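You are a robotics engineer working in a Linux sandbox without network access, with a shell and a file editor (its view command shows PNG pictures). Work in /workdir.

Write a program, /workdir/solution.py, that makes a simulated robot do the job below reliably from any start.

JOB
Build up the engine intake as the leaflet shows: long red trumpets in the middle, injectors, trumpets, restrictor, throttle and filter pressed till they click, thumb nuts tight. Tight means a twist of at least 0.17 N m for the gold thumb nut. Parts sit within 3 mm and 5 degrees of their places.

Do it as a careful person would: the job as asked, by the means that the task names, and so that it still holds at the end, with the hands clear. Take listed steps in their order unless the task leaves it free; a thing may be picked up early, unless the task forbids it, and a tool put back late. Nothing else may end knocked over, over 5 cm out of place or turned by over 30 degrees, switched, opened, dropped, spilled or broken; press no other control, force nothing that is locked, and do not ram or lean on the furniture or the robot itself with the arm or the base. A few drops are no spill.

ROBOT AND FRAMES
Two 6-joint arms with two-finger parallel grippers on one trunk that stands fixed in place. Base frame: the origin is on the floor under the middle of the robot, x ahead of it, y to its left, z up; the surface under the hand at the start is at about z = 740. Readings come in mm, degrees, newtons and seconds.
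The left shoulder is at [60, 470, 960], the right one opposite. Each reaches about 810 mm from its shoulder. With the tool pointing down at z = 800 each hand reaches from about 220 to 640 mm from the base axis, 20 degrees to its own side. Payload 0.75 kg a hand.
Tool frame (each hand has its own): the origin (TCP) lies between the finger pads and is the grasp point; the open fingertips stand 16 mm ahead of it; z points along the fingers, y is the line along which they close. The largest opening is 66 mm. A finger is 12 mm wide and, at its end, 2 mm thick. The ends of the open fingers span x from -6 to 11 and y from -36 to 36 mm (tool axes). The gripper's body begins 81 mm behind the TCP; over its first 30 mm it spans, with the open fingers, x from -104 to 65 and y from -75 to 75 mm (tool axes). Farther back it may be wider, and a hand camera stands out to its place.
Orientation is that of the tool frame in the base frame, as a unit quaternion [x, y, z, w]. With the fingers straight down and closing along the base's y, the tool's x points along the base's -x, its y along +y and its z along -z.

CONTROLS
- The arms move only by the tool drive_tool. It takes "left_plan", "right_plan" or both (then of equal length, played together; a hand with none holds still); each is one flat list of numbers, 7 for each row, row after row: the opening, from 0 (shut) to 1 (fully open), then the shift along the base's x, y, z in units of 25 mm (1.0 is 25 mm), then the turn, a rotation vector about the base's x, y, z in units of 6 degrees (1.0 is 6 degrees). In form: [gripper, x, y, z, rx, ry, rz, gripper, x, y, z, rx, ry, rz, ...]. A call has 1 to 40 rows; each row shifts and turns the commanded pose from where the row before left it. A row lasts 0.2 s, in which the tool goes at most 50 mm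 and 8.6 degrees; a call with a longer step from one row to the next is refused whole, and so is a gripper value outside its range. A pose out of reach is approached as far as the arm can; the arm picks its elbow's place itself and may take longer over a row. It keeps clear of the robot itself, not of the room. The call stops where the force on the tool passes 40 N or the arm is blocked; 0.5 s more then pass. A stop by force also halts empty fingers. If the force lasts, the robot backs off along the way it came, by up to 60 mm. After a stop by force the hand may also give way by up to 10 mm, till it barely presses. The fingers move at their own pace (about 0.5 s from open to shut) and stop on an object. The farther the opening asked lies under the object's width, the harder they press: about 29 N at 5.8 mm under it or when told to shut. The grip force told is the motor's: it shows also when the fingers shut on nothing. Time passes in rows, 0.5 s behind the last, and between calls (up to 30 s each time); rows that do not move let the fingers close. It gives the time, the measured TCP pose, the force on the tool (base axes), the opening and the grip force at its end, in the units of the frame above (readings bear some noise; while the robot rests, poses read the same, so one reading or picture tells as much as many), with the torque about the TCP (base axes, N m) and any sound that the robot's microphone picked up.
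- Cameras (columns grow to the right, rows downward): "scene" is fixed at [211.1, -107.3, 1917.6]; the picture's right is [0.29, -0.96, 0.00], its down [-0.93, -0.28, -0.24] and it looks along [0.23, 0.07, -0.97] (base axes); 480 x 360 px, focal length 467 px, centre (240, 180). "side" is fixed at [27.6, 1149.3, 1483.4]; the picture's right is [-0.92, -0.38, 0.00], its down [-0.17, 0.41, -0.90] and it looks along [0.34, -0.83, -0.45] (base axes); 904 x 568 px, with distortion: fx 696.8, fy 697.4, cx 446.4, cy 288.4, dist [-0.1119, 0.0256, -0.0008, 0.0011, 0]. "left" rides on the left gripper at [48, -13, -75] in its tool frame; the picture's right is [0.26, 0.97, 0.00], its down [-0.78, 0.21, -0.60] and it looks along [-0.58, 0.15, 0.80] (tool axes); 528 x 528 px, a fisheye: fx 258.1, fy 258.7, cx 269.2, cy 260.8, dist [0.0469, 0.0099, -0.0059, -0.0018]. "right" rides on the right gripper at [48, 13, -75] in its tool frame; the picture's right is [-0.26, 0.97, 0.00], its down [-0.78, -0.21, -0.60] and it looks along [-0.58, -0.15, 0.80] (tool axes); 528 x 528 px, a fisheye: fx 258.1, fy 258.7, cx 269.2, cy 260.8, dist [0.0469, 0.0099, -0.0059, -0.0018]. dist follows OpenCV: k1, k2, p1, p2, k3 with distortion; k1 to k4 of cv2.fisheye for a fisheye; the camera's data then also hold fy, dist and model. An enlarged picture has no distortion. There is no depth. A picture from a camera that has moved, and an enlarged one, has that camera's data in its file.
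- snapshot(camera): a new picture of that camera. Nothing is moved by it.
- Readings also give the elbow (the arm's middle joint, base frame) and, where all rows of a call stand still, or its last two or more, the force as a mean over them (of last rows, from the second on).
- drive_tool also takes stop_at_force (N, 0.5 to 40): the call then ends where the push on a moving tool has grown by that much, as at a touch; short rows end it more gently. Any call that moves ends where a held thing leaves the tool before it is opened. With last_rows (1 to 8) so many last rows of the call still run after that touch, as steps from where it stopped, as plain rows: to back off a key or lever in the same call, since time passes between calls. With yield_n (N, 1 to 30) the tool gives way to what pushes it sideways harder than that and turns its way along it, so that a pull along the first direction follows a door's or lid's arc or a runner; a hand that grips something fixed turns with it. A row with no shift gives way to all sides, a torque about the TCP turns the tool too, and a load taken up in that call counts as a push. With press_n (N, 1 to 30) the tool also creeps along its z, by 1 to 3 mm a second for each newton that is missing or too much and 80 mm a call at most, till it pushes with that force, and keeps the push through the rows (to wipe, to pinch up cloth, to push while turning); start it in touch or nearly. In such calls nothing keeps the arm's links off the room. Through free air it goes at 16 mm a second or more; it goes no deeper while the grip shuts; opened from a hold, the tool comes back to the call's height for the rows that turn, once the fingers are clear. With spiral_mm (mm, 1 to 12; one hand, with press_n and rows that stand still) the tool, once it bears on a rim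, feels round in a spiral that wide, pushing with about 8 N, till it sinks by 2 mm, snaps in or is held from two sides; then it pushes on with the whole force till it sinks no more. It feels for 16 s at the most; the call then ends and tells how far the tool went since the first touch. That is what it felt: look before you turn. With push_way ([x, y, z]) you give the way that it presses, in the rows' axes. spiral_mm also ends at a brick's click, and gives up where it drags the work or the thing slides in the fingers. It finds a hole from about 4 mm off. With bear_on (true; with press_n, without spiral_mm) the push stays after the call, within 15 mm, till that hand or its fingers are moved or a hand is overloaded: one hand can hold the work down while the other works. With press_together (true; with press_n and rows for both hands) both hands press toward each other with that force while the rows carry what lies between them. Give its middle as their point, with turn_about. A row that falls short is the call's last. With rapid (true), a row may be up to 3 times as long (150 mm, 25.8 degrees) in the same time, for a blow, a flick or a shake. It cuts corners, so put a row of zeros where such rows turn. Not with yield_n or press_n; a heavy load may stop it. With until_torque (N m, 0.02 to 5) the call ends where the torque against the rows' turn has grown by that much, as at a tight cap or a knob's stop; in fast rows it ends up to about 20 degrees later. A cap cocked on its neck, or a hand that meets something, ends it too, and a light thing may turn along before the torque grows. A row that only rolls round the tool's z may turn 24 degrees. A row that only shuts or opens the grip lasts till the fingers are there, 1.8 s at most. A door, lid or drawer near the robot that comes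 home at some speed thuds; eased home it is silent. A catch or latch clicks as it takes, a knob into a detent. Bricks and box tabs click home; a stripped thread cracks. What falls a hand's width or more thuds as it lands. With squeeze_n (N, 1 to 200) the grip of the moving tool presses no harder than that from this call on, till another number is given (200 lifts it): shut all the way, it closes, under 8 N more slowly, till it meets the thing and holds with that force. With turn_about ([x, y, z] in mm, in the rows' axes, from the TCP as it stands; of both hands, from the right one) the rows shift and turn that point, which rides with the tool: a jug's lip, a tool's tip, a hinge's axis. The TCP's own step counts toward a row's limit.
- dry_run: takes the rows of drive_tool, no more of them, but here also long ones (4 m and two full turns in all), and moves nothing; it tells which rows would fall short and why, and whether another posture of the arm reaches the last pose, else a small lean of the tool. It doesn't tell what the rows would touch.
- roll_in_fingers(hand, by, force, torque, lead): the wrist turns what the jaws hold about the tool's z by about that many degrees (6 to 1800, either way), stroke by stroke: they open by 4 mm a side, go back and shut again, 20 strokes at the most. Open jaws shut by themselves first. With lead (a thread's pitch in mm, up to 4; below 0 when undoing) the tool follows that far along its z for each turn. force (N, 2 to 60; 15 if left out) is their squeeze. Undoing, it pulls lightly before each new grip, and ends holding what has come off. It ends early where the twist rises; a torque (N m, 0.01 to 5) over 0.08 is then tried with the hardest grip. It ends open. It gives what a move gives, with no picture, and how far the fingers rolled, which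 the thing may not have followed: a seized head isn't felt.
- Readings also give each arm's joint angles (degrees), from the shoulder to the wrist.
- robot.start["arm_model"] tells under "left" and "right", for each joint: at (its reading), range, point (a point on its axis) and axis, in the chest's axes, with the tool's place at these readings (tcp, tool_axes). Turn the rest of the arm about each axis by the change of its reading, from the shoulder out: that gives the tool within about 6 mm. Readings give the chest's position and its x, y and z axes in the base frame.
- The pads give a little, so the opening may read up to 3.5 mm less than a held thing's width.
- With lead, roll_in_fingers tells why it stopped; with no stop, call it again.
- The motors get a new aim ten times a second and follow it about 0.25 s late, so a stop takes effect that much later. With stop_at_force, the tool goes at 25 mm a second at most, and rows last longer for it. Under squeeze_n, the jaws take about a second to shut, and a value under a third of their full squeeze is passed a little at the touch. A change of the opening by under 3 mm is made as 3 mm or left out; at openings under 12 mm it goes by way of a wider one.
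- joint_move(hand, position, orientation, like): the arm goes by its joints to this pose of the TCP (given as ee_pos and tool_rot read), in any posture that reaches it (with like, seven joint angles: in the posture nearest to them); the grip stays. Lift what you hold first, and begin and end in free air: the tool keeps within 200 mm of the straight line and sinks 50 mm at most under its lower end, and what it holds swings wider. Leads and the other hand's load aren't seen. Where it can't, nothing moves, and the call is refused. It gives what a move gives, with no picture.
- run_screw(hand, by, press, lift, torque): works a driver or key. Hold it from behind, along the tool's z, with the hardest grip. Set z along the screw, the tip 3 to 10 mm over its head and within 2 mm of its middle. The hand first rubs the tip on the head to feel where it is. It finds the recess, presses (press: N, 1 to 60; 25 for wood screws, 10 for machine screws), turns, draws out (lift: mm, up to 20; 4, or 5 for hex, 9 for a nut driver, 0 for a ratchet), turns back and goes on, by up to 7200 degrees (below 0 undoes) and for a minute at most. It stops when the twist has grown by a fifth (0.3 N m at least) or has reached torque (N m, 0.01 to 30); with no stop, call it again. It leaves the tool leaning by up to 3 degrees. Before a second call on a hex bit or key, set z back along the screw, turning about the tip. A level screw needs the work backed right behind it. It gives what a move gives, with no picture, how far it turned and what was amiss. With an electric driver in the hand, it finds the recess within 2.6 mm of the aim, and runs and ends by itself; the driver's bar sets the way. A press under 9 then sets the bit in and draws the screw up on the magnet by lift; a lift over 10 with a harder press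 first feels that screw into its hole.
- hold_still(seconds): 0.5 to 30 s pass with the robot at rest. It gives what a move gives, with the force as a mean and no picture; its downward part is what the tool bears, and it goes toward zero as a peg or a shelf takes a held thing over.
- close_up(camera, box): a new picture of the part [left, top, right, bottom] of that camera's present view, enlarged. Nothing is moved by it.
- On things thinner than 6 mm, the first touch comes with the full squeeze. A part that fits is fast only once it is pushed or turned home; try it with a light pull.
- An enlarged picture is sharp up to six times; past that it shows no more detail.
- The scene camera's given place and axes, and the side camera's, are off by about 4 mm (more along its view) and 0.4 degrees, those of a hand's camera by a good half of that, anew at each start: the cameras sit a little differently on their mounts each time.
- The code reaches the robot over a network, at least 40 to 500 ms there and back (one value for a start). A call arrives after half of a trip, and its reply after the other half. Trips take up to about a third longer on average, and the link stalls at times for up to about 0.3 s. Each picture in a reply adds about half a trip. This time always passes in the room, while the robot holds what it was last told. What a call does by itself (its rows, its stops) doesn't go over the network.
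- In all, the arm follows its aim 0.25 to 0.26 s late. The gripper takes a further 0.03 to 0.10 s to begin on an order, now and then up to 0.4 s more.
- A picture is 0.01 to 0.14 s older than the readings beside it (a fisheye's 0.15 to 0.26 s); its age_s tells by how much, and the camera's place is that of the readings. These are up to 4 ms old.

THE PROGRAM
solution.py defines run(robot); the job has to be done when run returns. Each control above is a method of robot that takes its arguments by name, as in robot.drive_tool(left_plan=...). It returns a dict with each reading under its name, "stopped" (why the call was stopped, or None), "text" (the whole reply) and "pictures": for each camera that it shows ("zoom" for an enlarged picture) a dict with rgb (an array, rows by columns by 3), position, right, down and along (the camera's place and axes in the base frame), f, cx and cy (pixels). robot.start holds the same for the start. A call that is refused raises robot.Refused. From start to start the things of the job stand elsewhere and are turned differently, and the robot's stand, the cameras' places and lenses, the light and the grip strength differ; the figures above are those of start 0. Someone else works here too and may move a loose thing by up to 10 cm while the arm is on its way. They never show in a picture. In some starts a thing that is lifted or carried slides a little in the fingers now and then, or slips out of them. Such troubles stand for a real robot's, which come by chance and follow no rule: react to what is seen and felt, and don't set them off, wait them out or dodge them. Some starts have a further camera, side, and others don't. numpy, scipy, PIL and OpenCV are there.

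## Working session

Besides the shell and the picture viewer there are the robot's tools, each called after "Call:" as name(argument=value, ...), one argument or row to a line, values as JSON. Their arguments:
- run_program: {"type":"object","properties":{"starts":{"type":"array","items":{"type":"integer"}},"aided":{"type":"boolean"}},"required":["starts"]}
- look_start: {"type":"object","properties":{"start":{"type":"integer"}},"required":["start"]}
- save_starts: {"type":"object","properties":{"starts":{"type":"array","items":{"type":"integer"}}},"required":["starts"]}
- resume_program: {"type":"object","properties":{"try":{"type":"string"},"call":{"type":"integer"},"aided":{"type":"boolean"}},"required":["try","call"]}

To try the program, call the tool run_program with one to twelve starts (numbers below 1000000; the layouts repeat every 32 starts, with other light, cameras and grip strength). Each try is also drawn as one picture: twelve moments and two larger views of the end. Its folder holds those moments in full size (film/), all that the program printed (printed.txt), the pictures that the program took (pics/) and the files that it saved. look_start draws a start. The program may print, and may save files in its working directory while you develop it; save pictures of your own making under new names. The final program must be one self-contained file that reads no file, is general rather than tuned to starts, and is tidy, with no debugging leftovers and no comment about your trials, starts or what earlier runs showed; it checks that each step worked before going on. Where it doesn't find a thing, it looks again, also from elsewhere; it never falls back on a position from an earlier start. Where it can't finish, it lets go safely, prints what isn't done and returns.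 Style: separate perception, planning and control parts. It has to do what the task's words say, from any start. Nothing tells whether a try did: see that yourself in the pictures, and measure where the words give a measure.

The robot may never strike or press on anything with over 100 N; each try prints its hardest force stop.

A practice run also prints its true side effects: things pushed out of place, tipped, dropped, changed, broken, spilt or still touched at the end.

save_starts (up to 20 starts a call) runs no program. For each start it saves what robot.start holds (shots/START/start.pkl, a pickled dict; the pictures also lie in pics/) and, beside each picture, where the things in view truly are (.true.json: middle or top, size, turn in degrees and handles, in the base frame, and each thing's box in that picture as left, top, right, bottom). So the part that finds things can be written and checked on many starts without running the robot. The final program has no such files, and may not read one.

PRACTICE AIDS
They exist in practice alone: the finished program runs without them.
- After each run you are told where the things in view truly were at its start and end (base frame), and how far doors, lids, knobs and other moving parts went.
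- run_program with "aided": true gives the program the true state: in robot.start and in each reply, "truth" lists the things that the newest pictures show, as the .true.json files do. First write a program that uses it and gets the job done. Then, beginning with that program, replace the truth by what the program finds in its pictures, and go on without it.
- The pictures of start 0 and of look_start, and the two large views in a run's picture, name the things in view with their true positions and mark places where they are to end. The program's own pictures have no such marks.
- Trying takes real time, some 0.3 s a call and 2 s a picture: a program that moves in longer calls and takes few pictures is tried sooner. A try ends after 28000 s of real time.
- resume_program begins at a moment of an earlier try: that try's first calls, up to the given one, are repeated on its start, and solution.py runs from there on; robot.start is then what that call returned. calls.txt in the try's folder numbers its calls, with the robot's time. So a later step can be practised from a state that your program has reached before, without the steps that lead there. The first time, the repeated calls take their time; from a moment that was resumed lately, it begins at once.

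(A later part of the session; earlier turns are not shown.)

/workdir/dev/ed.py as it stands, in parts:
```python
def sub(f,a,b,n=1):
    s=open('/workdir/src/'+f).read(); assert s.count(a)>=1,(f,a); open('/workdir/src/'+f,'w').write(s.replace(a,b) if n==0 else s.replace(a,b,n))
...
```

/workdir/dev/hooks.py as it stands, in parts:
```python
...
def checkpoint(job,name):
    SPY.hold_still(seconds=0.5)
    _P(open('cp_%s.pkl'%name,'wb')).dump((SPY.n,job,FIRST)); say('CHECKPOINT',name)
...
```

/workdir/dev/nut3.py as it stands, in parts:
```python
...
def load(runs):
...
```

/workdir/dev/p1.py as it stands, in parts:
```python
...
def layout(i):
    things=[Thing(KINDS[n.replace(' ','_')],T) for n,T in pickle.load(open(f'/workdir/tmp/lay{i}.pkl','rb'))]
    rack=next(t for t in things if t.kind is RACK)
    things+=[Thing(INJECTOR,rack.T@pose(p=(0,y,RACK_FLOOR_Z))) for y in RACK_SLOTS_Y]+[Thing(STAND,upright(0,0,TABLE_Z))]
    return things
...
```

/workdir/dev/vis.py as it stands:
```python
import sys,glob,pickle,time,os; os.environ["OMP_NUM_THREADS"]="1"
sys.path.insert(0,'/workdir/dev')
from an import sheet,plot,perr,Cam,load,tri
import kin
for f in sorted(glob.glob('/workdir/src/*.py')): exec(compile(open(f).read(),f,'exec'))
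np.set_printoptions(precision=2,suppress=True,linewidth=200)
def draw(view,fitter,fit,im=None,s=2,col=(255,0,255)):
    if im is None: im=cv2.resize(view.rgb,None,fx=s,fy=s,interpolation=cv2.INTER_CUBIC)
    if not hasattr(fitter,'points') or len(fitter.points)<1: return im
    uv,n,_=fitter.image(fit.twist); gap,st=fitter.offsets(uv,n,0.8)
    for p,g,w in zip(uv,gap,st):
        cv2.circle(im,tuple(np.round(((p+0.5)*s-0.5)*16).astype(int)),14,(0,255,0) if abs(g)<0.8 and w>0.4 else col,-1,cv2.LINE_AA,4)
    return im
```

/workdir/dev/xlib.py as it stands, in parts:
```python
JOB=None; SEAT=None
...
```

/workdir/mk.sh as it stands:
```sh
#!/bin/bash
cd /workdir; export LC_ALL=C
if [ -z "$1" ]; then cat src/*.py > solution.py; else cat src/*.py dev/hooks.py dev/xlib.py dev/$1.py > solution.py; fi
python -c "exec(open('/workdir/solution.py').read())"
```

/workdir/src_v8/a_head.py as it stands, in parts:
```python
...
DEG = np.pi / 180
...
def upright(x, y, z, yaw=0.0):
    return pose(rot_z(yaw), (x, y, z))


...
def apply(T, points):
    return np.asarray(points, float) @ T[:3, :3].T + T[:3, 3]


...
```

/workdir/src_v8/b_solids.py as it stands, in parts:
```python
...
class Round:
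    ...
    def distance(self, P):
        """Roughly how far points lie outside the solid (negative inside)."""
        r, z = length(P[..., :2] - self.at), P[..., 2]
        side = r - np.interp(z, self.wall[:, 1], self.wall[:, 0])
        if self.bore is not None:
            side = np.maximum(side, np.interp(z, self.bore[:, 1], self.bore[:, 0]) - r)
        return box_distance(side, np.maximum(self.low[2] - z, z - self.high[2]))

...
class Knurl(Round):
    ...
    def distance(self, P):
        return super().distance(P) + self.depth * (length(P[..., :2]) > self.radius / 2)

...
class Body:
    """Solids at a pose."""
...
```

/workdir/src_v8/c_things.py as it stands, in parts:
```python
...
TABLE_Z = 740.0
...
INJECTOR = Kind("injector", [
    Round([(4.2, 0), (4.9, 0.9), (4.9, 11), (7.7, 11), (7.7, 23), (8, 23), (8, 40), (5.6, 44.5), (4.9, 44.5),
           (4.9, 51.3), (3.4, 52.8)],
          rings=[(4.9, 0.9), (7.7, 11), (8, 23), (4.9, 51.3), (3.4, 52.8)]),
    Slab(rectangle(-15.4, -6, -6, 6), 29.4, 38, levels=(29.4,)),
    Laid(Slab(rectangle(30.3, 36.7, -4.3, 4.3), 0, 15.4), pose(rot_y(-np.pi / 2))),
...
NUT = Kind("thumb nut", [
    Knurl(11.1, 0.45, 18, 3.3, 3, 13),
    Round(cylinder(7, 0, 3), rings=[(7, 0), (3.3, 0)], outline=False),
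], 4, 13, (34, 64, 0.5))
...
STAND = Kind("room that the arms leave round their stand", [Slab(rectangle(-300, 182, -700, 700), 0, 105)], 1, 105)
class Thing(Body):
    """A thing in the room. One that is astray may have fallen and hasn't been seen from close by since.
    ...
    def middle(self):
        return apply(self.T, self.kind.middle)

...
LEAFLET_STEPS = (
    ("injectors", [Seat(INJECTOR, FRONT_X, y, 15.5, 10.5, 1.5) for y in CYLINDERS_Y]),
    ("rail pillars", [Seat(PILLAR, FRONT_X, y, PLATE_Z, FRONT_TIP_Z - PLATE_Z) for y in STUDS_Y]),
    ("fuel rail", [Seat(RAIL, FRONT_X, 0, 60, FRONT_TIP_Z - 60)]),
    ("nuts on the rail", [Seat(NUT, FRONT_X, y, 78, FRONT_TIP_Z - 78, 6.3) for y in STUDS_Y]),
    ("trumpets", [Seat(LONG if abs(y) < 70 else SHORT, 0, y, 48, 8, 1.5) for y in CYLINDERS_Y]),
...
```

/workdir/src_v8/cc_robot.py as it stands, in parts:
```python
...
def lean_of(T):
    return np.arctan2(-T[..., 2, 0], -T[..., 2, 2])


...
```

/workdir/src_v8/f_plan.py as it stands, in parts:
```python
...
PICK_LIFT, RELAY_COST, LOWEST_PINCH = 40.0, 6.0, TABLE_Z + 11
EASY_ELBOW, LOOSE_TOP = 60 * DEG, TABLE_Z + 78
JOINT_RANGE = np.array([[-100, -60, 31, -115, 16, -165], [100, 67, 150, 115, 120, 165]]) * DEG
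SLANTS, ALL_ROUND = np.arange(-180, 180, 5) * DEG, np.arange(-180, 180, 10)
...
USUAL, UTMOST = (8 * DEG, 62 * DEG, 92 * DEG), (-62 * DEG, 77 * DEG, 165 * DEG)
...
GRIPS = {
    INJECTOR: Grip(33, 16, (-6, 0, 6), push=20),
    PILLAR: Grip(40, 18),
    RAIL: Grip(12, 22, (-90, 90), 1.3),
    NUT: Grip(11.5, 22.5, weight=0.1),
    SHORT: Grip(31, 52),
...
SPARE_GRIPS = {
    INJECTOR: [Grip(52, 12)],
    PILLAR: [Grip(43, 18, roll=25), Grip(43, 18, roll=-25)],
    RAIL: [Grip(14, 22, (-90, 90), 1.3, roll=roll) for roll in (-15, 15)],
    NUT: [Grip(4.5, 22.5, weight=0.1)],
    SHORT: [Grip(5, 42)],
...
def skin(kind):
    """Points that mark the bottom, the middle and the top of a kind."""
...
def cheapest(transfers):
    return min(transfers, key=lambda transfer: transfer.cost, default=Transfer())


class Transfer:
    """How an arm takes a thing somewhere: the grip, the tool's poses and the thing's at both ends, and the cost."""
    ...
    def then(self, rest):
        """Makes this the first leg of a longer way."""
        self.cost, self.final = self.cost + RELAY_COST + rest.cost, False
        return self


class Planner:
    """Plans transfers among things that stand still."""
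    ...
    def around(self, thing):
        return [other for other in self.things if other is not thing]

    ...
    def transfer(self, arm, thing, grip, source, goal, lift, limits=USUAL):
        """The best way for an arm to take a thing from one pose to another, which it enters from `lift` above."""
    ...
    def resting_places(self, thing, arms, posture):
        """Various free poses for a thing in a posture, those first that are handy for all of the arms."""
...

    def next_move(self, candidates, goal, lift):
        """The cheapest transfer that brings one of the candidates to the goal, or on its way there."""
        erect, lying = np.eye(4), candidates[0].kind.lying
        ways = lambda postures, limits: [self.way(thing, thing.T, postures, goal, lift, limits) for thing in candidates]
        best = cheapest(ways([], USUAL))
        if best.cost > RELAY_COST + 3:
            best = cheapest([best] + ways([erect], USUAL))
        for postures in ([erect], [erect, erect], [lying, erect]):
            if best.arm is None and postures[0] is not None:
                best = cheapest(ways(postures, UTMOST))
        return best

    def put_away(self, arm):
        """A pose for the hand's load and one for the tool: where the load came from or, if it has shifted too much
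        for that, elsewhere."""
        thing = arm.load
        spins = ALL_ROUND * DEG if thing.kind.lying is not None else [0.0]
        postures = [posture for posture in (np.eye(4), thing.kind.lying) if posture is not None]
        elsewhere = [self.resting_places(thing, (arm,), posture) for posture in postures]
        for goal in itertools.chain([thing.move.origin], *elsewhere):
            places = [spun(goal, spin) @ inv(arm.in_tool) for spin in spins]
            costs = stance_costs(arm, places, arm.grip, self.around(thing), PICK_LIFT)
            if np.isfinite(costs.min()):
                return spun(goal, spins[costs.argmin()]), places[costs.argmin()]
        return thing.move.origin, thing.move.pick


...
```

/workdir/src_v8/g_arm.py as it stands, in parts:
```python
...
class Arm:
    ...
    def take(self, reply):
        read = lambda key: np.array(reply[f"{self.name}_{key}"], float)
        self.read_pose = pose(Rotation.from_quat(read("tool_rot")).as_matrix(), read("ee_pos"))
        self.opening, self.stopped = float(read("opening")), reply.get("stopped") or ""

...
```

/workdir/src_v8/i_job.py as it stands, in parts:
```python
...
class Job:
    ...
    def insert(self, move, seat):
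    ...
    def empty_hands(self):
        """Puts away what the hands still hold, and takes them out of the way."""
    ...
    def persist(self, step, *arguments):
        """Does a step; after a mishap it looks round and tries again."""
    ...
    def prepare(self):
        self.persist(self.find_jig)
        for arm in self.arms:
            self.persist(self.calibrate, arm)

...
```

Call:
run_program(
  starts=[160,163,164,167,171,172,173,174],
)

```text
start 160: the program ran to its end; ended at 3269 s after 1725 calls; force stops 0; side effects: none; picture: runs/038_start160/film.png
truly, at the start (base frame, mm): rail pillar middle [574.0, 230.0, 763.0], turned -113.0 degrees; rail pillar middle [697.0, 183.0, 763.0], turned -118.0 degrees; fuel rail middle [296.0, -78.0, 749.0], turned -83.0 degrees; plenum cover middle [596.0, 344.0, 778.0], turned 1.0 degrees; fuel injector middle [383.0, 102.0, 773.0], turned -83.0 degrees; fuel injector middle [390.0, 48.0, 773.0], turned -83.0 degrees; fuel injector middle [396.0, -7.0, 773.0], turned -83.0 degrees; fuel injector middle [403.0, -61.0, 773.0], turned -83.0 degrees; gold thumb nut middle [328.0, 114.0, 746.0], turned -94.0 degrees; gold thumb nut middle [306.0, 165.0, 746.0], turned -103.0 degrees; short intake trumpet middle [344.0, -258.0, 758.0], turned -93.0 degrees; long intake trumpet middle [317.0, -342.0, 765.0], turned -124.0 degrees; long intake trumpet middle [492.0, -240.0, 765.0], turned -101.0 degrees; short intake trumpet middle [420.0, -395.0, 758.0], turned -108.0 degrees; gold thumb nut middle [524.0, 135.0, 746.0], turned -76.0 degrees; gold thumb nut middle [624.0, 174.0, 746.0], turned -63.0 degrees
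truly, at the end (base frame, mm): rail pillar middle [477.0, -105.0, 777.0], turned 166.0 degrees; rail pillar middle [477.0, 35.0, 777.0], turned 167.0 degrees; fuel rail middle [477.0, -35.0, 809.0], turned -90.0 degrees; plenum cover middle [555.0, -35.0, 834.0], turned -91.0 degrees; fuel injector middle [473.0, 70.0, 782.0], turned -90.0 degrees; fuel injector middle [473.0, 0.0, 782.0], turned -90.0 degrees; fuel injector middle [473.0, -140.0, 782.0], turned -90.0 degrees; fuel injector middle [473.0, -70.0, 782.0], turned -90.0 degrees; gold thumb nut middle [477.0, -105.0, 824.0], turned -98.0 degrees; gold thumb nut middle [555.0, -105.0, 864.0], turned -145.0 degrees; short intake trumpet middle [555.0, -140.0, 806.0], turned -66.0 degrees; long intake trumpet middle [555.0, -70.0, 813.0], turned -166.0 degrees; long intake trumpet middle [555.0, 0.0, 813.0], turned -128.0 degrees; short intake trumpet middle [555.0, 70.0, 806.0], turned -117.0 degrees; gold thumb nut middle [477.0, 35.0, 824.0], turned -97.0 degrees; gold thumb nut middle [555.0, 35.0, 864.0], turned -106.0 degrees

start 163: the program ran to its end; ended at 448 s after 211 calls; force stops 0; side effects: none; picture: runs/038_start163/film.png
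truly, at the start (base frame, mm): rail pillar middle [608.0, 207.0, 763.0], turned -61.0 degrees; rail pillar middle [676.0, 220.0, 763.0], turned -112.0 degrees; fuel rail middle [270.0, 10.0, 749.0], turned -83.0 degrees; plenum cover middle [474.0, 373.0, 778.0], turned 19.0 degrees; fuel injector middle [348.0, 48.0, 773.0], turned -87.0 degrees; fuel injector middle [351.0, -7.0, 773.0], turned -87.0 degrees; fuel injector middle [353.0, -62.0, 773.0], turned -87.0 degrees; fuel injector middle [356.0, -117.0, 773.0], turned -87.0 degrees; gold thumb nut middle [316.0, 179.0, 746.0], turned -111.0 degrees; gold thumb nut middle [366.0, 159.0, 746.0], turned -62.0 degrees; short intake trumpet middle [367.0, -195.0, 758.0], turned -87.0 degrees; long intake trumpet middle [286.0, -197.0, 765.0], turned -60.0 degrees; long intake trumpet middle [469.0, -210.0, 765.0], turned -97.0 degrees; short intake trumpet middle [402.0, -413.0, 758.0], turned -77.0 degrees; gold thumb nut middle [497.0, 206.0, 746.0], turned -92.0 degrees; gold thumb nut middle [574.0, 258.0, 746.0], turned -63.0 degrees
truly, at the end (base frame, mm): rail pillar middle [608.0, 207.0, 763.0], turned -61.0 degrees; rail pillar middle [676.0, 220.0, 763.0], turned -112.0 degrees; fuel rail middle [270.0, 10.0, 749.0], turned -83.0 degrees; plenum cover middle [474.0, 373.0, 778.0], turned 19.0 degrees; fuel injector middle [423.0, 120.0, 782.0], turned -91.0 degrees; fuel injector middle [423.0, -90.0, 782.0], turned -87.0 degrees; fuel injector middle [423.0, 50.0, 782.0], turned -91.0 degrees; fuel injector middle [309.0, -161.0, 748.0], turned 61.0 degrees; gold thumb nut middle [316.0, 179.0, 746.0], turned -111.0 degrees; gold thumb nut middle [366.0, 159.0, 746.0], turned -62.0 degrees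; short intake trumpet middle [367.0, -195.0, 758.0], turned -87.0 degrees; long intake trumpet middle [284.0, -198.0, 765.0], turned -59.0 degrees; long intake trumpet middle [469.0, -210.0, 765.0], turned -97.0 degrees; short intake trumpet middle [402.0, -413.0, 758.0], turned -77.0 degrees; gold thumb nut middle [497.0, 206.0, 746.0], turned -92.0 degrees; gold thumb nut middle [574.0, 258.0, 746.0], turned -63.0 degrees
Stopped, as no hand can bring the injector to its place. Not done: injectors, rail pillars, fuel rail, nuts on the rail, trumpets, plenum cover, nuts on the cover, restrictor, throttle, air filter

start 164: the program ran to its end; ended at 3518 s after 1836 calls; force stops 34, the hardest at 40 N; side effects: none; picture: runs/038_start164/film.png
truly, at the start (base frame, mm): rail pillar middle [567.0, 174.0, 763.0], turned -68.0 degrees; rail pillar middle [621.0, 75.0, 763.0], turned -106.0 degrees; fuel rail middle [288.0, -112.0, 749.0], turned -88.0 degrees; plenum cover middle [585.0, 292.0, 778.0], turned 6.0 degrees; fuel injector middle [382.0, 77.0, 773.0], turned -93.0 degrees; fuel injector middle [379.0, 22.0, 773.0], turned -93.0 degrees; fuel injector middle [376.0, -33.0, 773.0], turned -93.0 degrees; fuel injector middle [374.0, -88.0, 773.0], turned -93.0 degrees; gold thumb nut middle [466.0, 144.0, 746.0], turned -68.0 degrees; gold thumb nut middle [294.0, 124.0, 746.0], turned -67.0 degrees; short intake trumpet middle [393.0, -238.0, 758.0], turned -95.0 degrees; long intake trumpet middle [329.0, -358.0, 765.0], turned -90.0 degrees; long intake trumpet middle [492.0, -224.0, 765.0], turned -88.0 degrees; short intake trumpet middle [464.0, -424.0, 758.0], turned -101.0 degrees; gold thumb nut middle [398.0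, 176.0, 746.0], turned -81.0 degrees; gold thumb nut middle [523.0, 198.0, 746.0], turned -81.0 degrees
truly, at the end (base frame, mm): rail pillar middle [476.0, -105.0, 777.0], turned -153.0 degrees; rail pillar middle [477.0, 35.0, 777.0], turned -172.0 degrees; fuel rail middle [477.0, -35.0, 809.0], turned -90.0 degrees; plenum cover middle [554.0, -35.0, 834.0], turned -90.0 degrees; fuel injector middle [473.0, 70.0, 782.0], turned -91.0 degrees; fuel injector middle [473.0, 0.0, 782.0], turned -90.0 degrees; fuel injector middle [473.0, -70.0, 782.0], turned -90.0 degrees; fuel injector middle [473.0, -140.0, 782.0], turned -90.0 degrees; gold thumb nut middle [477.0, 35.0, 824.0], turned -94.0 degrees; gold thumb nut middle [477.0, -105.0, 824.0], turned -75.0 degrees; short intake trumpet middle [555.0, -140.0, 806.0], turned -131.0 degrees; long intake trumpet middle [555.0, -70.0, 813.0], turned -119.0 degrees; long intake trumpet middle [555.0, 0.0, 813.0], turned -120.0 degrees; short intake trumpet middle [555.0, 70.0, 806.0], turned -102.0 degrees; gold thumb nut middle [555.0, 35.0, 864.0], turned -165.0 degrees; gold thumb nut middle [555.0, -105.0, 864.0], turned -149.0 degrees

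start 167: the program ran to its end; ended at 3029 s after 1751 calls; force stops 0; side effects: none; picture: runs/038_start167/film.png
truly, at the start (base frame, mm): rail pillar middle [657.0, 226.0, 763.0], turned -102.0 degrees; rail pillar middle [537.0, 227.0, 763.0], turned -107.0 degrees; fuel rail middle [314.0, 75.0, 749.0], turned -100.0 degrees; plenum cover middle [541.0, 426.0, 778.0], turned 0.0 degrees; fuel injector middle [392.0, 213.0, 773.0], turned -89.0 degrees; fuel injector middle [392.0, 158.0, 773.0], turned -89.0 degrees; fuel injector middle [393.0, 103.0, 773.0], turned -89.0 degrees; fuel injector middle [393.0, 48.0, 773.0], turned -89.0 degrees; gold thumb nut middle [335.0, 277.0, 746.0], turned -122.0 degrees; gold thumb nut middle [404.0, 345.0, 746.0], turned -122.0 degrees; short intake trumpet middle [418.0, -121.0, 758.0], turned -82.0 degrees; long intake trumpet middle [430.0, -289.0, 765.0], turned -69.0 degrees; long intake trumpet middle [497.0, -152.0, 765.0], turned -98.0 degrees; short intake trumpet middle [538.0, -340.0, 758.0], turned -68.0 degrees; gold thumb nut middle [489.0, 247.0, 746.0], turned -105.0 degrees; gold thumb nut middle [401.0, 288.0, 746.0], turned -127.0 degrees
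truly, at the end (base frame, mm): rail pillar middle [477.0, -5.0, 777.0], turned -138.0 degrees; rail pillar middle [477.0, 135.0, 777.0], turned -92.0 degrees; fuel rail middle [478.0, 65.0, 809.0], turned -90.0 degrees; plenum cover middle [554.0, 64.0, 834.0], turned -90.0 degrees; fuel injector middle [473.0, 100.0, 782.0], turned -90.0 degrees; fuel injector middle [473.0, 30.0, 782.0], turned -90.0 degrees; fuel injector middle [473.0, 170.0, 782.0], turned -89.0 degrees; fuel injector middle [473.0, -40.0, 782.0], turned -89.0 degrees; gold thumb nut middle [555.0, 135.0, 864.0], turned 154.0 degrees; gold thumb nut middle [555.0, -5.0, 864.0], turned -124.0 degrees; short intake trumpet middle [555.0, 170.0, 806.0], turned -91.0 degrees; long intake trumpet middle [555.0, 30.0, 813.0], turned -12.0 degrees; long intake trumpet middle [555.0, 100.0, 813.0], turned -75.0 degrees; short intake trumpet middle [555.0, -40.0, 806.0], turned -91.0 degrees; gold thumb nut middle [477.0, -5.0, 824.0], turned -106.0 degrees; gold thumb nut middle [477.0, 135.0, 824.0], turned 121.0 degrees

start 171: the program ran to its end; ended at 2739 s after 1615 calls; force stops 0; side effects: none; picture: runs/038_start171/film.png
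truly, at the start (base frame, mm): rail pillar middle [605.0, 210.0, 763.0], turned -87.0 degrees; rail pillar middle [526.0, 261.0, 763.0], turned -79.0 degrees; fuel rail middle [264.0, -100.0, 749.0], turned -92.0 degrees; plenum cover middle [574.0, 360.0, 778.0], turned -14.0 degrees; fuel injector middle [338.0, 146.0, 773.0], turned -88.0 degrees; fuel injector middle [340.0, 91.0, 773.0], turned -88.0 degrees; fuel injector middle [343.0, 36.0, 773.0], turned -88.0 degrees; fuel injector middle [345.0, -19.0, 773.0], turned -88.0 degrees; gold thumb nut middle [369.0, 318.0, 746.0], turned -64.0 degrees; gold thumb nut middle [353.0, 225.0, 746.0], turned -103.0 degrees; short intake trumpet middle [339.0, -122.0, 758.0], turned -78.0 degrees; long intake trumpet middle [326.0, -293.0, 765.0], turned -111.0 degrees; long intake trumpet middle [446.0, -203.0, 765.0], turned -107.0 degrees; short intake trumpet middle [429.0, -420.0, 758.0], turned -63.0 degrees; gold thumb nut middle [281.0, 145.0, 746.0], turned -65.0 degrees; gold thumb nut middle [501.0, 204.0, 746.0], turned -61.0 degrees
truly, at the end (base frame, mm): rail pillar middle [427.0, -56.0, 777.0], turned -95.0 degrees; rail pillar middle [427.0, 84.0, 777.0], turned -126.0 degrees; fuel rail middle [427.0, 14.0, 809.0], turned -90.0 degrees; plenum cover middle [505.0, 14.0, 834.0], turned -91.0 degrees; fuel injector middle [423.0, -20.0, 782.0], turned -91.0 degrees; fuel injector middle [423.0, 120.0, 782.0], turned -89.0 degrees; fuel injector middle [423.0, 50.0, 782.0], turned -90.0 degrees; fuel injector middle [423.0, -90.0, 782.0], turned -91.0 degrees; gold thumb nut middle [505.0, 85.0, 864.0], turned 173.0 degrees; gold thumb nut middle [505.0, -55.0, 864.0], turned -104.0 degrees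; short intake trumpet middle [505.0, 120.0, 806.0], turned -76.0 degrees; long intake trumpet middle [505.0, -20.0, 813.0], turned -52.0 degrees; long intake trumpet middle [505.0, 50.0, 813.0], turned -37.0 degrees; short intake trumpet middle [505.0, -90.0, 806.0], turned -92.0 degrees; gold thumb nut middle [427.0, 85.0, 824.0], turned -36.0 degrees; gold thumb nut middle [427.0, -55.0, 824.0], turned -75.0 degrees

start 172: the program ran to its end; ended at 3952 s after 2306 calls; force stops 1, the hardest at 40 N; side effects: none; picture: runs/038_start172/film.png
truly, at the start (base frame, mm): rail pillar middle [580.0, 179.0, 763.0], turned -110.0 degrees; rail pillar middle [668.0, 251.0, 763.0], turned -113.0 degrees; fuel rail middle [362.0, -73.0, 749.0], turned -87.0 degrees; plenum cover middle [595.0, 346.0, 778.0], turned 9.0 degrees; fuel injector middle [428.0, 98.0, 773.0], turned -82.0 degrees; fuel injector middle [435.0, 44.0, 773.0], turned -82.0 degrees; fuel injector middle [442.0, -11.0, 773.0], turned -82.0 degrees; fuel injector middle [450.0, -65.0, 773.0], turned -82.0 degrees; gold thumb nut middle [354.0, 162.0, 746.0], turned -123.0 degrees; gold thumb nut middle [476.0, 197.0, 746.0], turned -100.0 degrees; short intake trumpet middle [482.0, -206.0, 758.0], turned -88.0 degrees; long intake trumpet middle [379.0, -272.0, 765.0], turned -123.0 degrees; long intake trumpet middle [560.0, -209.0, 765.0], turned -109.0 degrees; short intake trumpet middle [461.0, -401.0, 758.0], turned -96.0 degrees; gold thumb nut middle [413.0, 177.0, 746.0], turned -55.0 degrees; gold thumb nut middle [525.0, 187.0, 746.0], turned -127.0 degrees
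truly, at the end (base frame, mm): rail pillar middle [527.0, 84.0, 777.0], turned -97.0 degrees; rail pillar middle [527.0, -55.0, 777.0], turned 174.0 degrees; fuel rail middle [528.0, 14.0, 809.0], turned -90.0 degrees; plenum cover middle [604.0, 14.0, 834.0], turned -90.0 degrees; fuel injector middle [523.0, 120.0, 782.0], turned -90.0 degrees; fuel injector middle [523.0, 50.0, 782.0], turned -90.0 degrees; fuel injector middle [523.0, -90.0, 782.0], turned -90.0 degrees; fuel injector middle [523.0, -20.0, 782.0], turned -90.0 degrees; gold thumb nut middle [605.0, -55.0, 864.0], turned -176.0 degrees; gold thumb nut middle [527.0, -55.0, 824.0], turned 160.0 degrees; short intake trumpet middle [605.0, 120.0, 806.0], turned -44.0 degrees; long intake trumpet middle [605.0, -20.0, 813.0], turned -142.0 degrees; long intake trumpet middle [605.0, 50.0, 813.0], turned -108.0 degrees; short intake trumpet middle [605.0, -90.0, 806.0], turned -113.0 degrees; gold thumb nut middle [605.0, 85.0, 864.0], turned -150.0 degrees; gold thumb nut middle [527.0, 85.0, 824.0], turned -161.0 degrees

start 173: the program ran to its end; ended at 3007 s after 1804 calls; force stops 0; side effects: none; picture: runs/038_start173/film.png
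truly, at the start (base frame, mm): rail pillar middle [622.0, 208.0, 763.0], turned -71.0 degrees; rail pillar middle [531.0, 241.0, 763.0], turned -109.0 degrees; fuel rail middle [291.0, 75.0, 749.0], turned -88.0 degrees; plenum cover middle [510.0, 424.0, 778.0], turned 20.0 degrees; fuel injector middle [364.0, 117.0, 773.0], turned -83.0 degrees; fuel injector middle [370.0, 63.0, 773.0], turned -83.0 degrees; fuel injector middle [377.0, 8.0, 773.0], turned -83.0 degrees; fuel injector middle [383.0, -47.0, 773.0], turned -83.0 degrees; gold thumb nut middle [314.0, 251.0, 746.0], turned -92.0 degrees; gold thumb nut middle [355.0, 300.0, 746.0], turned -85.0 degrees; short intake trumpet middle [399.0, -152.0, 758.0], turned -124.0 degrees; long intake trumpet middle [394.0, -261.0, 765.0], turned -87.0 degrees; long intake trumpet middle [506.0, -121.0, 765.0], turned -102.0 degrees; short intake trumpet middle [409.0, -361.0, 758.0], turned -103.0 degrees; gold thumb nut middle [412.0, 184.0, 746.0], turned -97.0 degrees; gold thumb nut middle [627.0, 264.0, 746.0], turned -80.0 degrees
truly, at the end (base frame, mm): rail pillar middle [477.0, 135.0, 777.0], turned -165.0 degrees; rail pillar middle [477.0, -6.0, 777.0], turned -126.0 degrees; fuel rail middle [478.0, 65.0, 809.0], turned -90.0 degrees; plenum cover middle [555.0, 65.0, 834.0], turned -90.0 degrees; fuel injector middle [473.0, 170.0, 782.0], turned -92.0 degrees; fuel injector middle [473.0, 100.0, 782.0], turned -90.0 degrees; fuel injector middle [473.0, 30.0, 782.0], turned -91.0 degrees; fuel injector middle [473.0, -40.0, 782.0], turned -90.0 degrees; gold thumb nut middle [555.0, 135.0, 864.0], turned 137.0 degrees; gold thumb nut middle [555.0, -5.0, 864.0], turned 171.0 degrees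; short intake trumpet middle [555.0, 170.0, 806.0], turned -143.0 degrees; long intake trumpet middle [555.0, 30.0, 813.0], turned -138.0 degrees; long intake trumpet middle [555.0, 100.0, 813.0], turned -84.0 degrees; short intake trumpet middle [555.0, -40.0, 806.0], turned -36.0 degrees; gold thumb nut middle [477.0, 135.0, 824.0], turned -156.0 degrees; gold thumb nut middle [477.0, -5.0, 824.0], turned -145.0 degrees

start 174: the program ran to its end; ended at 3192 s after 1704 calls; force stops 0; side effects: none; picture: runs/038_start174/film.png
truly, at the start (base frame, mm): rail pillar middle [555.0, 252.0, 763.0], turned -60.0 degrees; rail pillar middle [608.0, 233.0, 763.0], turned -64.0 degrees; fuel rail middle [311.0, 110.0, 749.0], turned -101.0 degrees; plenum cover middle [601.0, 408.0, 778.0], turned -19.0 degrees; fuel injector middle [411.0, 143.0, 773.0], turned -92.0 degrees; fuel injector middle [409.0, 88.0, 773.0], turned -92.0 degrees; fuel injector middle [407.0, 33.0, 773.0], turned -92.0 degrees; fuel injector middle [405.0, -22.0, 773.0], turned -92.0 degrees; gold thumb nut middle [473.0, 229.0, 746.0], turned -101.0 degrees; gold thumb nut middle [379.0, 273.0, 746.0], turned -77.0 degrees; short intake trumpet middle [394.0, -134.0, 758.0], turned -117.0 degrees; long intake trumpet middle [345.0, -265.0, 765.0], turned -94.0 degrees; long intake trumpet middle [498.0, -155.0, 765.0], turned -112.0 degrees; short intake trumpet middle [481.0, -357.0, 758.0], turned -97.0 degrees; gold thumb nut middle [415.0, 211.0, 746.0], turned -107.0 degrees; gold thumb nut middle [635.0, 287.0, 746.0], turned -118.0 degrees
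truly, at the end (base frame, mm): rail pillar middle [477.0, -5.0, 777.0], turned -68.0 degrees; rail pillar middle [477.0, 135.0, 777.0], turned -51.0 degrees; fuel rail middle [477.0, 65.0, 809.0], turned -90.0 degrees; plenum cover middle [555.0, 65.0, 834.0], turned -90.0 degrees; fuel injector middle [473.0, 170.0, 782.0], turned -90.0 degrees; fuel injector middle [473.0, 100.0, 782.0], turned -91.0 degrees; fuel injector middle [473.0, 30.0, 782.0], turned -90.0 degrees; fuel injector middle [473.0, -40.0, 782.0], turned -92.0 degrees; gold thumb nut middle [555.0, 135.0, 864.0], turned -84.0 degrees; gold thumb nut middle [555.0, -5.0, 864.0], turned -84.0 degrees; short intake trumpet middle [555.0, 170.0, 806.0], turned -118.0 degrees; long intake trumpet middle [555.0, 30.0, 813.0], turned -31.0 degrees; long intake trumpet middle [555.0, 100.0, 813.0], turned -73.0 degrees; short intake trumpet middle [555.0, -40.0, 806.0], turned -33.0 degrees; gold thumb nut middle [477.0, 135.0, 824.0], turned -138.0 degrees; gold thumb nut middle [477.0, -5.0, 824.0], turned 158.0 degrees
```

```bash
cd /workdir; ls runs/038_start163 runs/038_start163/pics | head -40; cat runs/038_start163/calls.txt | tail -90 | cut -c1-150
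```

```text
runs/038_start163:
calls.txt
film
film.png
pics
printed.txt
solution.py

runs/038_start163/pics:
000_left.json
000_left.png
000_right.json
000_right.png
000_scene.json
000_scene.png
000_side.json
000_side.png
004_zoom.json
004_zoom.png
005_zoom.json
005_zoom.png
006_zoom.json
006_zoom.png
007_zoom.json
007_zoom.png
008_zoom.json
008_zoom.png
009_zoom.json
009_zoom.png
012_left.json
012_left.png
014_left.json
014_left.png
017_left.json
017_left.png
019_left.json
019_left.png
022_left.json
022_left.png
025_left.json
122 255.4 s drive_tool
123 255.6 s close_up
124 259.4 s drive_tool
125 259.6 s close_up
126 260.6 s snapshot
127 263.2 s drive_tool
128 264.6 s drive_tool
129 266.0 s drive_tool
130 267.4 s drive_tool
131 269.3 s drive_tool
132 271.2 s drive_tool
133 273.0 s drive_tool
134 274.9 s drive_tool
135 275.1 s close_up
136 277.8 s drive_tool
137 279.7 s drive_tool
138 281.6 s drive_tool
139 282.8 s drive_tool
140 284.7 s drive_tool
141 284.9 s close_up
142 292.9 s drive_tool
143 293.2 s close_up
144 293.5 s close_up
145 293.8 s close_up
146 294.2 s close_up
147 294.5 s close_up
148 294.8 s close_up
149 301.3 s close_up
150 301.7 s close_up
151 302.0 s close_up
152 302.3 s close_up
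153 302.6 s close_up
154 302.9 s close_up
155 315.6 s drive_tool
156 315.9 s close_up
157 325.2 s drive_tool
158 325.4 s close_up
159 325.7 s close_up
160 326.1 s close_up
161 326.4 s close_up
162 326.8 s close_up
163 327.1 s close_up
164 336.0 s drive_tool
165 336.2 s close_up
166 339.3 s drive_tool
167 339.5 s close_up
168 342.6 s drive_tool
169 342.9 s close_up
170 347.0 s drive_tool
171 350.0 s drive_tool
172 350.2 s close_up
173 353.3 s drive_tool
174 353.5 s close_up
175 362.2 s drive_tool
176 362.5 s close_up
177 362.8 s close_up
178 363.1 s close_up
179 363.4 s close_up
180 363.8 s close_up
181 364.1 s close_up
182 377.8 s drive_tool
183 378.0 s close_up
184 388.0 s drive_tool
185 388.2 s close_up
186 388.5 s close_up
187 389.0 s close_up
188 389.4 s close_up
189 389.7 s close_up
190 390.0 s close_up
191 402.3 s drive_tool
192 402.6 s close_up
193 411.2 s drive_tool
194 411.4 s close_up
195 411.8 s close_up
196 412.1 s close_up
197 412.4 s close_up
198 412.7 s close_up
199 413.0 s close_up
200 421.7 s drive_tool
201 421.9 s close_up
202 425.0 s drive_tool
203 425.3 s close_up
204 428.4 s drive_tool
205 428.7 s close_up
206 432.8 s drive_tool
207 435.8 s drive_tool
208 436.0 s close_up
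209 439.1 s drive_tool
210 439.4 s close_up
211 447.9 s drive_tool
```

View /workdir/runs/038_start163/film.png

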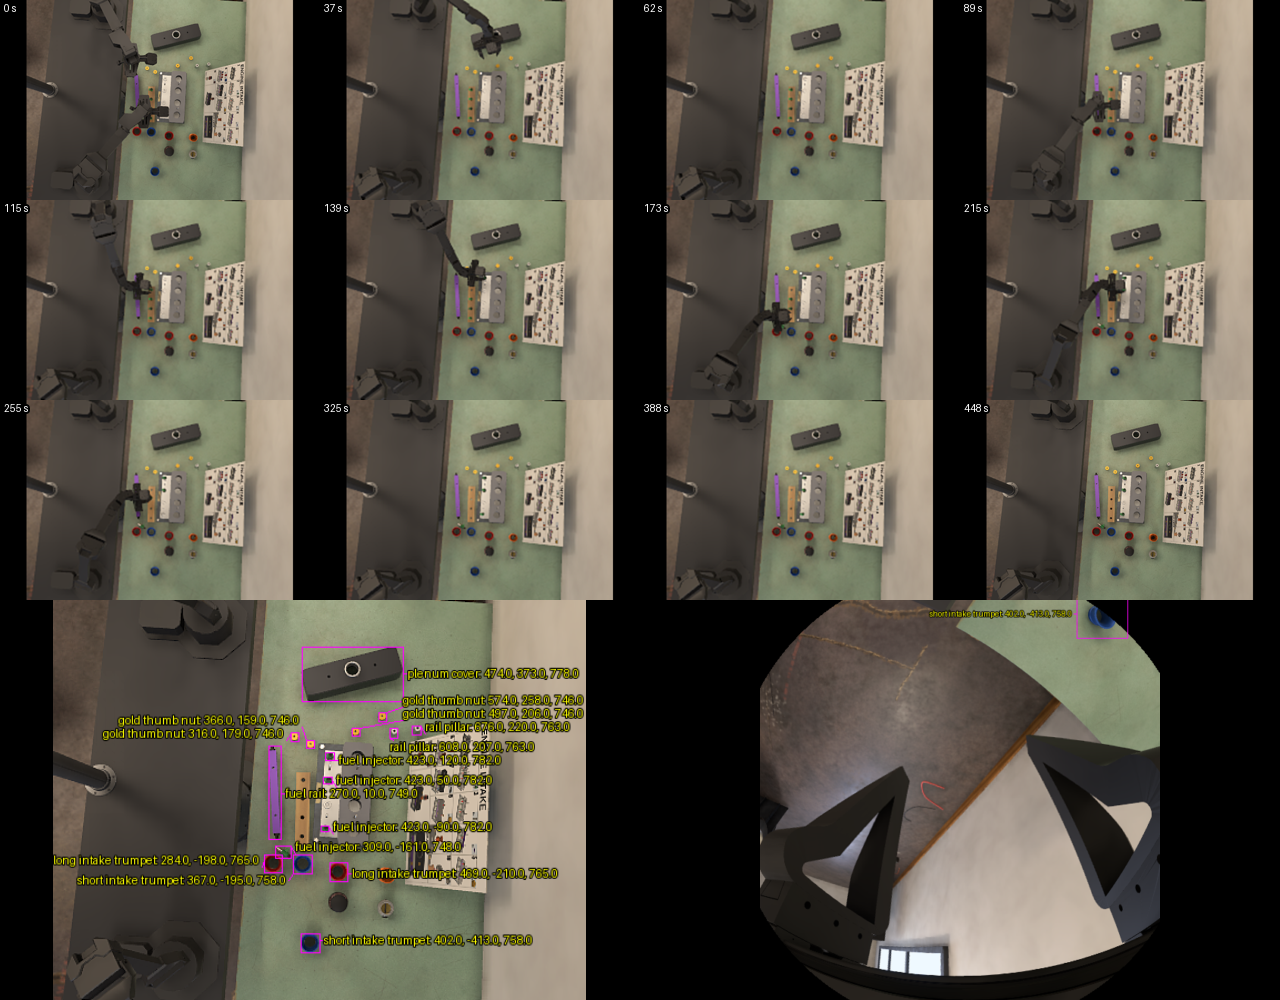

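```bash
cd /workdir/dev; cat p8.py; echo ------; cat p11.py; echo -----; cat fl.py | head -40
```

```text
from p1 import *
L=[layout(i) for i in range(16)]
def gap(t,things):
    s=apply(t.T,skin(t.kind))
    return min(min(o.distance(s,60.).min(), t.distance(apply(o.T,skin(o.kind)),60.).min() if o.kind in LOOSE_KINDS else 99) for o in things if o is not t and o.kind not in (INJECTOR,STAND))
def synth(seed):
    rng=np.random.default_rng(seed)
    while True:
        jx,jy=[(505,15),(555,-35),(555,15),(555,65),(605,15),(505,15),(605,15),(605,65),(505,-35),(605,-35),(505,65)][rng.integers(11)]
        J=np.array([jx,jy])+rng.normal(0,5,2); b=L[rng.integers(16)]
        things=[Thing(JIG,upright(*J,TABLE_Z,rng.normal(0,.3)*DEG)),Thing(LEAFLET,shifted(b[1].T,np.r_[J-b[0].T[:2,3],0]))]
        for kind in LOOSE_KINDS:
            for k in range(kind.count*(kind is not INJECTOR)):
                for _ in range(200):
                    l=L[rng.integers(16)]; s=[t for t in l if t.kind is kind]; s=s[rng.integers(len(s))]
                    t=Thing(kind,spun(shifted(s.T,np.r_[J-l[0].T[:2,3]+rng.normal(0,10,2),0]),rng.normal(0,3)*DEG)); P=apply(t.T,skin(kind))
                    if P[:,0].min()>232 and t.T[0,3]<(715 if kind is not COVER else 640) and gap(t,things)>6: things.append(t); break
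        if len(things)==18: break
    moved=''
    if rng.random()<.6:
        t=things[rng.integers(2,18)]; T0=t.T
        for _ in range(100):
            a=rng.uniform(0,7); t.T=spun(shifted(T0,rng.uniform(40,100)*np.array([np.cos(a),np.sin(a),0])),rng.normal(0,10)*DEG)
            if apply(t.T,skin(t.kind))[:,0].min()>232 and gap(t,things)>8: moved=t.kind.name; break
        else: t.T=T0
    rack=next(t for t in things if t.kind is RACK)
    things+=[Thing(INJECTOR,rack.T@pose(p=(0,y,RACK_FLOOR_Z))) for y in RACK_SLOTS_Y]+[Thing(STAND,upright(0,0,TABLE_Z))]
    return things,moved
class M: arm=arms[0]
def trial(things):
    jig=things[0]; out=[]
    for name,seats in LEAFLET_STEPS:
        my=np.mean([t.T[1,3] for t in things if t.kind is seats[0].kind and t.seat is None])
        for seat in sorted(seats,key=lambda s:-abs((jig.T@s.T)[1,3]-my)):
            o=bring(things,seat); part=next((t for t in things if t.seat is seat),None)
            if part is None:
                c=[t for t in things if t.kind is seat.kind and t.seat is None]; part=c[0]
                o+=str([(t.T[:2,3].round().astype(int).tolist(),round(gap(t,things))) for t in c]); part.seat=seat; part.T=jig.T@seat.T
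            rest=[t for t in things if t is not part]; part.move=M
            try:
                if seat.kind is NUT: r=plan_strokes(arms,part.T,rest); o+=' S%d'%round((r[2]-r[3])/DEG) if r[2]-r[3]<45*DEG else ''
                if seat.kind in PRESSES: plan_press(arms,part,rest)
            except Trouble as t: o+=' FAIL '+str(t)
            if 'FAIL' in o or 'LOOP' in o or '*' in o or ' S' in o or o.count('>')>1: out.append(seat.kind.name+o)
    return out
if __name__=='__main__':
    for seed in range(int(sys.argv[1]),int(sys.argv[2])):
        t0=time.time(); things,moved=synth(seed); print(seed,things[0].T[:2,3].round(),moved,'|',' ; '.join(trial(things)),'%.0fs'%(time.time()-t0),flush=True)
------
from p1 import *
def feasible(things,thing,grips):
    P=Planner(arms,things+[thing],table)
    return any(np.isfinite(P.stances(arm,thing,g,thing.T,PICK_LIFT,UTMOST,g.roll)[1].min()) for g in grips for arm in arms)
def amap(lay,kind,posture,grips,xs,ys,yaws):
    things=[t for t in layout(lay) if t.kind in (JIG,LEAFLET,STAND,RACK)]; print(kind.name,'jig',things[0].T[:2,3].round(),'leaflet',things[1].T[:2,3].round())
    print('    ',''.join('%4d'%y for y in ys))
    for x in xs:
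        row=''
        for y in ys:
            ok=n=0
            for yaw in yaws:
                t=Thing(kind,upright(x,y,TABLE_Z,yaw*DEG)@posture); S=apply(t.T,skin(kind))
                if min(o.distance(S,5.).min() for o in things)<0: continue
                n+=1; ok+=feasible(things,t,grips)
            row+='   #' if n==0 else '   .' if ok==n else ' %d/%d'%(ok,n)
        print('%4d'%x,row,flush=True)
if __name__=='__main__':
    kind=KINDS[sys.argv[2]]
    amap(int(sys.argv[1]),kind,kind.lying,[GRIPS[kind]]+SPARE_GRIPS[kind],range(740,200,-40),range(480,-1,-40),(0,45,90,135) if kind is PILLAR else range(0,360,60))
-----
from vis import *
KINDS={k.name.replace(' ','_'):k for k in list(globals().values()) if isinstance(k,Kind)}
def loadfit(pat):
    f=sorted(glob.glob('/workdir/runs/'+pat+'*.pkl'))[0]; d=pickle.load(open(f,'rb'))
    d['view']=View(cv2.imdecode(d['rgb'],1),d['T'],d['focal'],d['centre'],d['fisheye'])
    d['hiders']=[Thing(KINDS[a.replace(' ','_')],T) if isinstance(a,str) else Body([Hull(c) for c in a],T) for a,T in d['hiders']]
    return d
def loadkeep(pat):
    f=sorted(glob.glob('/workdir/runs/'+pat+'*.pkl'))[0]; T,fo,c,fi=pickle.load(open(f,'rb'))
    return View(cv2.imread(f[:-4]+'.png')[...,::-1].copy(),T,fo,c,fi)
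def profile(v,T,z0,z1,R,s=8,solids=None,gamma=0.7):
    e=apply(inv(T),v.T[:3,3]); d=np.array([-e[0],-e[1],0]); d/=length(d); u=np.array([d[1],-d[0],0])
    U,V=np.meshgrid(np.arange(-R*s,R*s+1)/s,np.arange(z1*s,z0*s-1,-1)/s)
    uv=v.project(apply(T,U[...,None]*u+V[...,None]*UP)).astype(np.float32)
    im=cv2.remap(v.rgb,uv,None,cv2.INTER_CUBIC); im=(255*(im/255.)**gamma).astype(np.uint8); g=im.copy()
    for r in range(-R//5*5+5,R+1,5): cv2.line(g,((r+R)*s,0),((r+R)*s,2000),(255,255,255)); cv2.putText(im,str(r),((r+R)*s-8,12),0,.4,(255,255,0)) if r%10==0 else 0
    for z in range(z0//5*5+5,z1,5): cv2.line(g,(0,(z1-z)*s),(2000,(z1-z)*s),(255,255,255)); cv2.putText(im,str(z),(0,(z1-z)*s),0,.4,(255,255,0)) if z%10==0 else 0
    im=cv2.addWeighted(im,.75,g,.25,0)
    if solids:
        F=EdgeFitter(v,solids,T,np.ones(6),step=0.7)
        if F.sample(np.zeros(6)):
            P=F.points; t=-(e@d)/((P-e)@d); Q=e+(P-e)*t[:,None]
            for a,b in zip(Q@u,Q[:,2]): cv2.circle(im,(int((a+R)*s*16),int((z1-b)*s*16)),10,(255,0,255),-1,cv2.LINE_AA,4)
    return im
```

```bash
cd /workdir; cat > tmp/e.py <<'EOF'
import sys; sys.path.insert(0,'/workdir/dev')
from ed import *
f='f_plan.py'
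sub(f,'''    def next_move(self, candidates, goal, lift):
        """The cheapest transfer that brings one of the candidates to the goal, or on its way there."""
''','''    def best_way(self, candidates, goal, lift):
        """The cheapest transfer that brings one of the candidates to the goal, or on its way there."""
''')
sub(f,'''    def put_away(self, arm):''','''    def in_the_way(self, thing, goal, lift):
        """The loose parts round a thing without which there would be a way for it to the goal."""
        gap = lambda other: other.distance(thing.middle[None], ELBOW_ROOM)[0]
        near = [other for other in self.around(thing) if other.kind in GRIPS and other.seat is None]
        near = sorted((other for other in near if gap(other) < ELBOW_ROOM), key=gap, reverse=True)

        def way_without(gone):
            rest = [other for other in self.things if other not in gone]
            return gone and Planner(self.arms, rest, self.table).best_way([thing], goal, lift).arm

        needed = near if way_without(near) else []
        for other in list(needed):
            if way_without([one for one in needed if one is not other]):
                needed.remove(other)
        return needed

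    def move_aside(self, thing, point):
        """The best transfer that sets a thing down well away from a point."""
        options = []
        for arm, grip in itertools.product(self.arms, [GRIPS[thing.kind]] + SPARE_GRIPS.get(thing.kind, [])):
            places = [T for T in self.resting_places(thing, (arm,), np.eye(4))
                      if Body(thing.solids, T).distance(point[None], ELBOW_ROOM)[0] >= ELBOW_ROOM]
            legs = (self.transfer(arm, thing, grip, thing.T, T, PICK_LIFT, UTMOST) for T in places)
            options += itertools.islice((leg.then(Transfer(0)) for leg in legs if leg.arm), 3)
        return cheapest(options)

    def next_move(self, candidates, goal, lift):
        """The next transfer toward the goal: that of a candidate or else that of a part which hems one in."""
        best = self.best_way(candidates, goal, lift)
        for thing in candidates:
            if best.arm is None:
                best = cheapest(self.move_aside(other, thing.middle) for other in self.in_the_way(thing, goal, lift))
        return best

    def put_away(self, arm):''')
sub(f,'''EASY_ELBOW, LOOSE_TOP = 60 * DEG, TABLE_Z + 78
''','''EASY_ELBOW, LOOSE_TOP, HAND_ROOM = 60 * DEG, TABLE_Z + 78, 130.0
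''')
sub(f,'ELBOW_ROOM','HAND_ROOM',0)
EOF
python tmp/e.py; cat > dev/p12.py <<'EOF'
from p1 import *
def bring2(things,seat,thing):
    jig=things[0]; o=''
    for k in range(9):
        m=Planner(arms,things,table).next_move([thing],jig.T@seat.T,seat.depth+12)
        if m.arm is None: return o+' FAIL'
        m.thing.T=m.goal
        o+=' %s%s%s%d/%.0f%s'%('' if m.thing is thing else '['+m.thing.kind.name+']',m.arm.name[0].upper(),'' if m.grip is GRIPS[m.thing.kind] else '*',round(lean_of(m.pick)/DEG),m.cost,'' if m.final else '>')
        if m.final: return o
    return o+' LOOP'
def case(seed):
    rng=np.random.default_rng(seed); lay=rng.integers(16); things=layout(lay); jig=things[0]
    seats=[s for n,ss in LEAFLET_STEPS for s in ss]
    while True:
        k=rng.integers(len(seats))
        if seats[k].kind.lying is not None: break
    for s in seats[:k]:
        t=next(t for t in things if t.kind is s.kind and t.seat is None); t.seat=s; t.T=jig.T@s.T
    seat=seats[k]; kind=seat.kind; c=[t for t in things if t.kind is kind and t.seat is None]; t=c[rng.integers(len(c))]; p=t.T[:2,3].copy()
    for _ in range(500):
        xy=p+rng.normal(0,45,2); t.T=upright(*xy,TABLE_Z,rng.uniform(0,7))@(kind.lying if kind is not NUT or rng.random()<.2 else kind.flipped)
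        S=apply(t.T,skin(kind))
        if S[:,0].min()>232 and min(o.distance(S,5.).min() for o in things if o is not t and o.kind is not STAND)>0: break
    return lay,things,seat,t
if __name__=='__main__':
  if sys.argv[1]=='x':
    things=layout(3); jig=things[0]; inj=[t for t in things if t.kind is INJECTOR]; seats=LEAFLET_STEPS[0][1]
    for t,s in zip(inj[:3],(seats[0],seats[2],seats[3])): t.seat=s; t.T=jig.T@s.T
    for yaw in range(0,360,30):
        import copy; T0=[t.T for t in things]; t0=time.time()
        inj[3].T=upright(309,-161,TABLE_Z,yaw*DEG)@INJECTOR.lying; print(yaw,bring2(things,seats[1],inj[3]),'%.0fs'%(time.time()-t0),flush=True)
        for t,T in zip(things,T0): t.T=T
  else:
    for seed in range(int(sys.argv[1]),int(sys.argv[2])):
        lay,things,seat,t=case(seed); t0=time.time(); at=t.middle.round(); print(seed,'lay',lay,things[0].T[:2,3].round(),t.kind.name,at[:2],bring2(things,seat,t),'%.0fs'%(time.time()-t0),flush=True)
EOF
cd dev; export OMP_NUM_THREADS=1 OPENBLAS_NUM_THREADS=1; (timeout 560 python p12.py x > ../tmp/o1.txt 2>&1 &) ; timeout 560 python p12.py 0 60 > ../tmp/o2.txt 2>&1; cat ../tmp/o1.txt ../tmp/o2.txt
```

```text
0  [long trumpet]R10/7> R15/35> R-35/24> L45/4 77s
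30  R*10/36> R*-25/26> R45/4 54s
60  R-35/22> L45/4 4s
90  R-35/21> L45/4 5s
120  R*-30/25> L45/4 6s
150  [long trumpet]R10/7> R*30/34> L40/4 56s
180  [long trumpet]R10/7> R*10/36> R-35/27> L45/4 199s
0 lay 13 [552.  63.] short trumpet [ 402. -331.]  R-24/14> L20/0 15s
1 lay 7 [560.  57.] short trumpet [ 557. -407.]  R54/15> R30/1 12s
2 lay 13 [552.  63.] pillar [547. 233.]  L*-39/26> L30/1 4s
3 lay 12 [601.  15.] injector [403. 140.]  L*-35/31> R45/5 1s
4 lay 11 [496.  13.] throttle [ 514. -219.]  R*15/29> R55/20> L35/2 102s
5 lay 10 [545. -40.] thumb nut [487. 171.]  L50/21> L30/2 6s
6 lay 7 [560.  57.] long trumpet [ 320. -302.]  R53/18> L35/1 15s
7 lay 15 [566. -26.] long trumpet [ 334. -345.]  R-28/17> L40/2 14s
8 lay 11 [496.  13.] pillar [455. 241.]  L*-25/20> R20/0 8s
9 lay 6 [566.  10.] restrictor [ 617. -334.]  R-15/25> L40/3 14s
10 lay 12 [601.  15.] air filter [ 583. -337.]  R-20/30> L55/6 12s
11 lay 2 [539.  16.] injector [365.  74.]  L*-35/25> L40/4 20s
12 lay 9 [551. -41.] pillar [581. 223.]  L*-9/40> L*35/25> R30/1 50s
13 lay 14 [561.  64.] restrictor [ 655. -105.]  R40/22> L30/1 5s
14 lay 2 [539.  16.] thumb nut [315. 115.]  L-35/37> L*-35/19> L20/1 76s
15 lay 14 [561.  64.] thumb nut [356. 167.]  L-35/19> L20/1 14s
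16 lay 8 [510.  15.] long trumpet [ 442. -187.]  R-8/23> R25/1 8s
17 lay 11 [496.  13.] restrictor [ 540. -244.]  R-15/24> L30/0 5s
18 lay 14 [561.  64.] thumb nut [671. 236.]  L*-35/44> R*55/18> L25/1 83s
19 lay 9 [551. -41.] thumb nut [625. 131.]  L55/45> R45/20> R10/1 93s
```

Call:
save_starts(
  starts=[163],
)

```text
shots/163: start.pkl, pics/000_scene.true.json, pics/000_right.true.json, pics/000_left.true.json, pics/000_side.true.json
```

```bash
cd /workdir; cat > dev/x30.py <<'EOF'
def main(robot):
    global FIRST,JOB
    now=robot.start; FIRST=pickle.load(open('/workdir/shots/163/start.pkl','rb')); robot.start=FIRST
    job=JOB=Job(robot)
    for a in job.arms: a.take(now)
    job.prepare(); b=job.bench; seats=LEAFLET_STEPS[0][1]
    b.things=[t for t in b.things if t.kind is not INJECTOR]
    for s in (seats[0],seats[2],seats[3]):
        t=Thing(INJECTOR,b.jig.T@s.T); t.seat=s; t.clicked=True; b.things.append(t)
    checkpoint(job,'cal')
    job.persist(job.install,seats[1]); checkpoint(job,'injectors'); job.empty_hands()
EOF
./mk.sh x30; cd dev; export OMP_NUM_THREADS=1 OPENBLAS_NUM_THREADS=1; nohup python p12.py 20 120 > ../tmp/o2.txt 2>&1 &
```

```text
(no output)
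```

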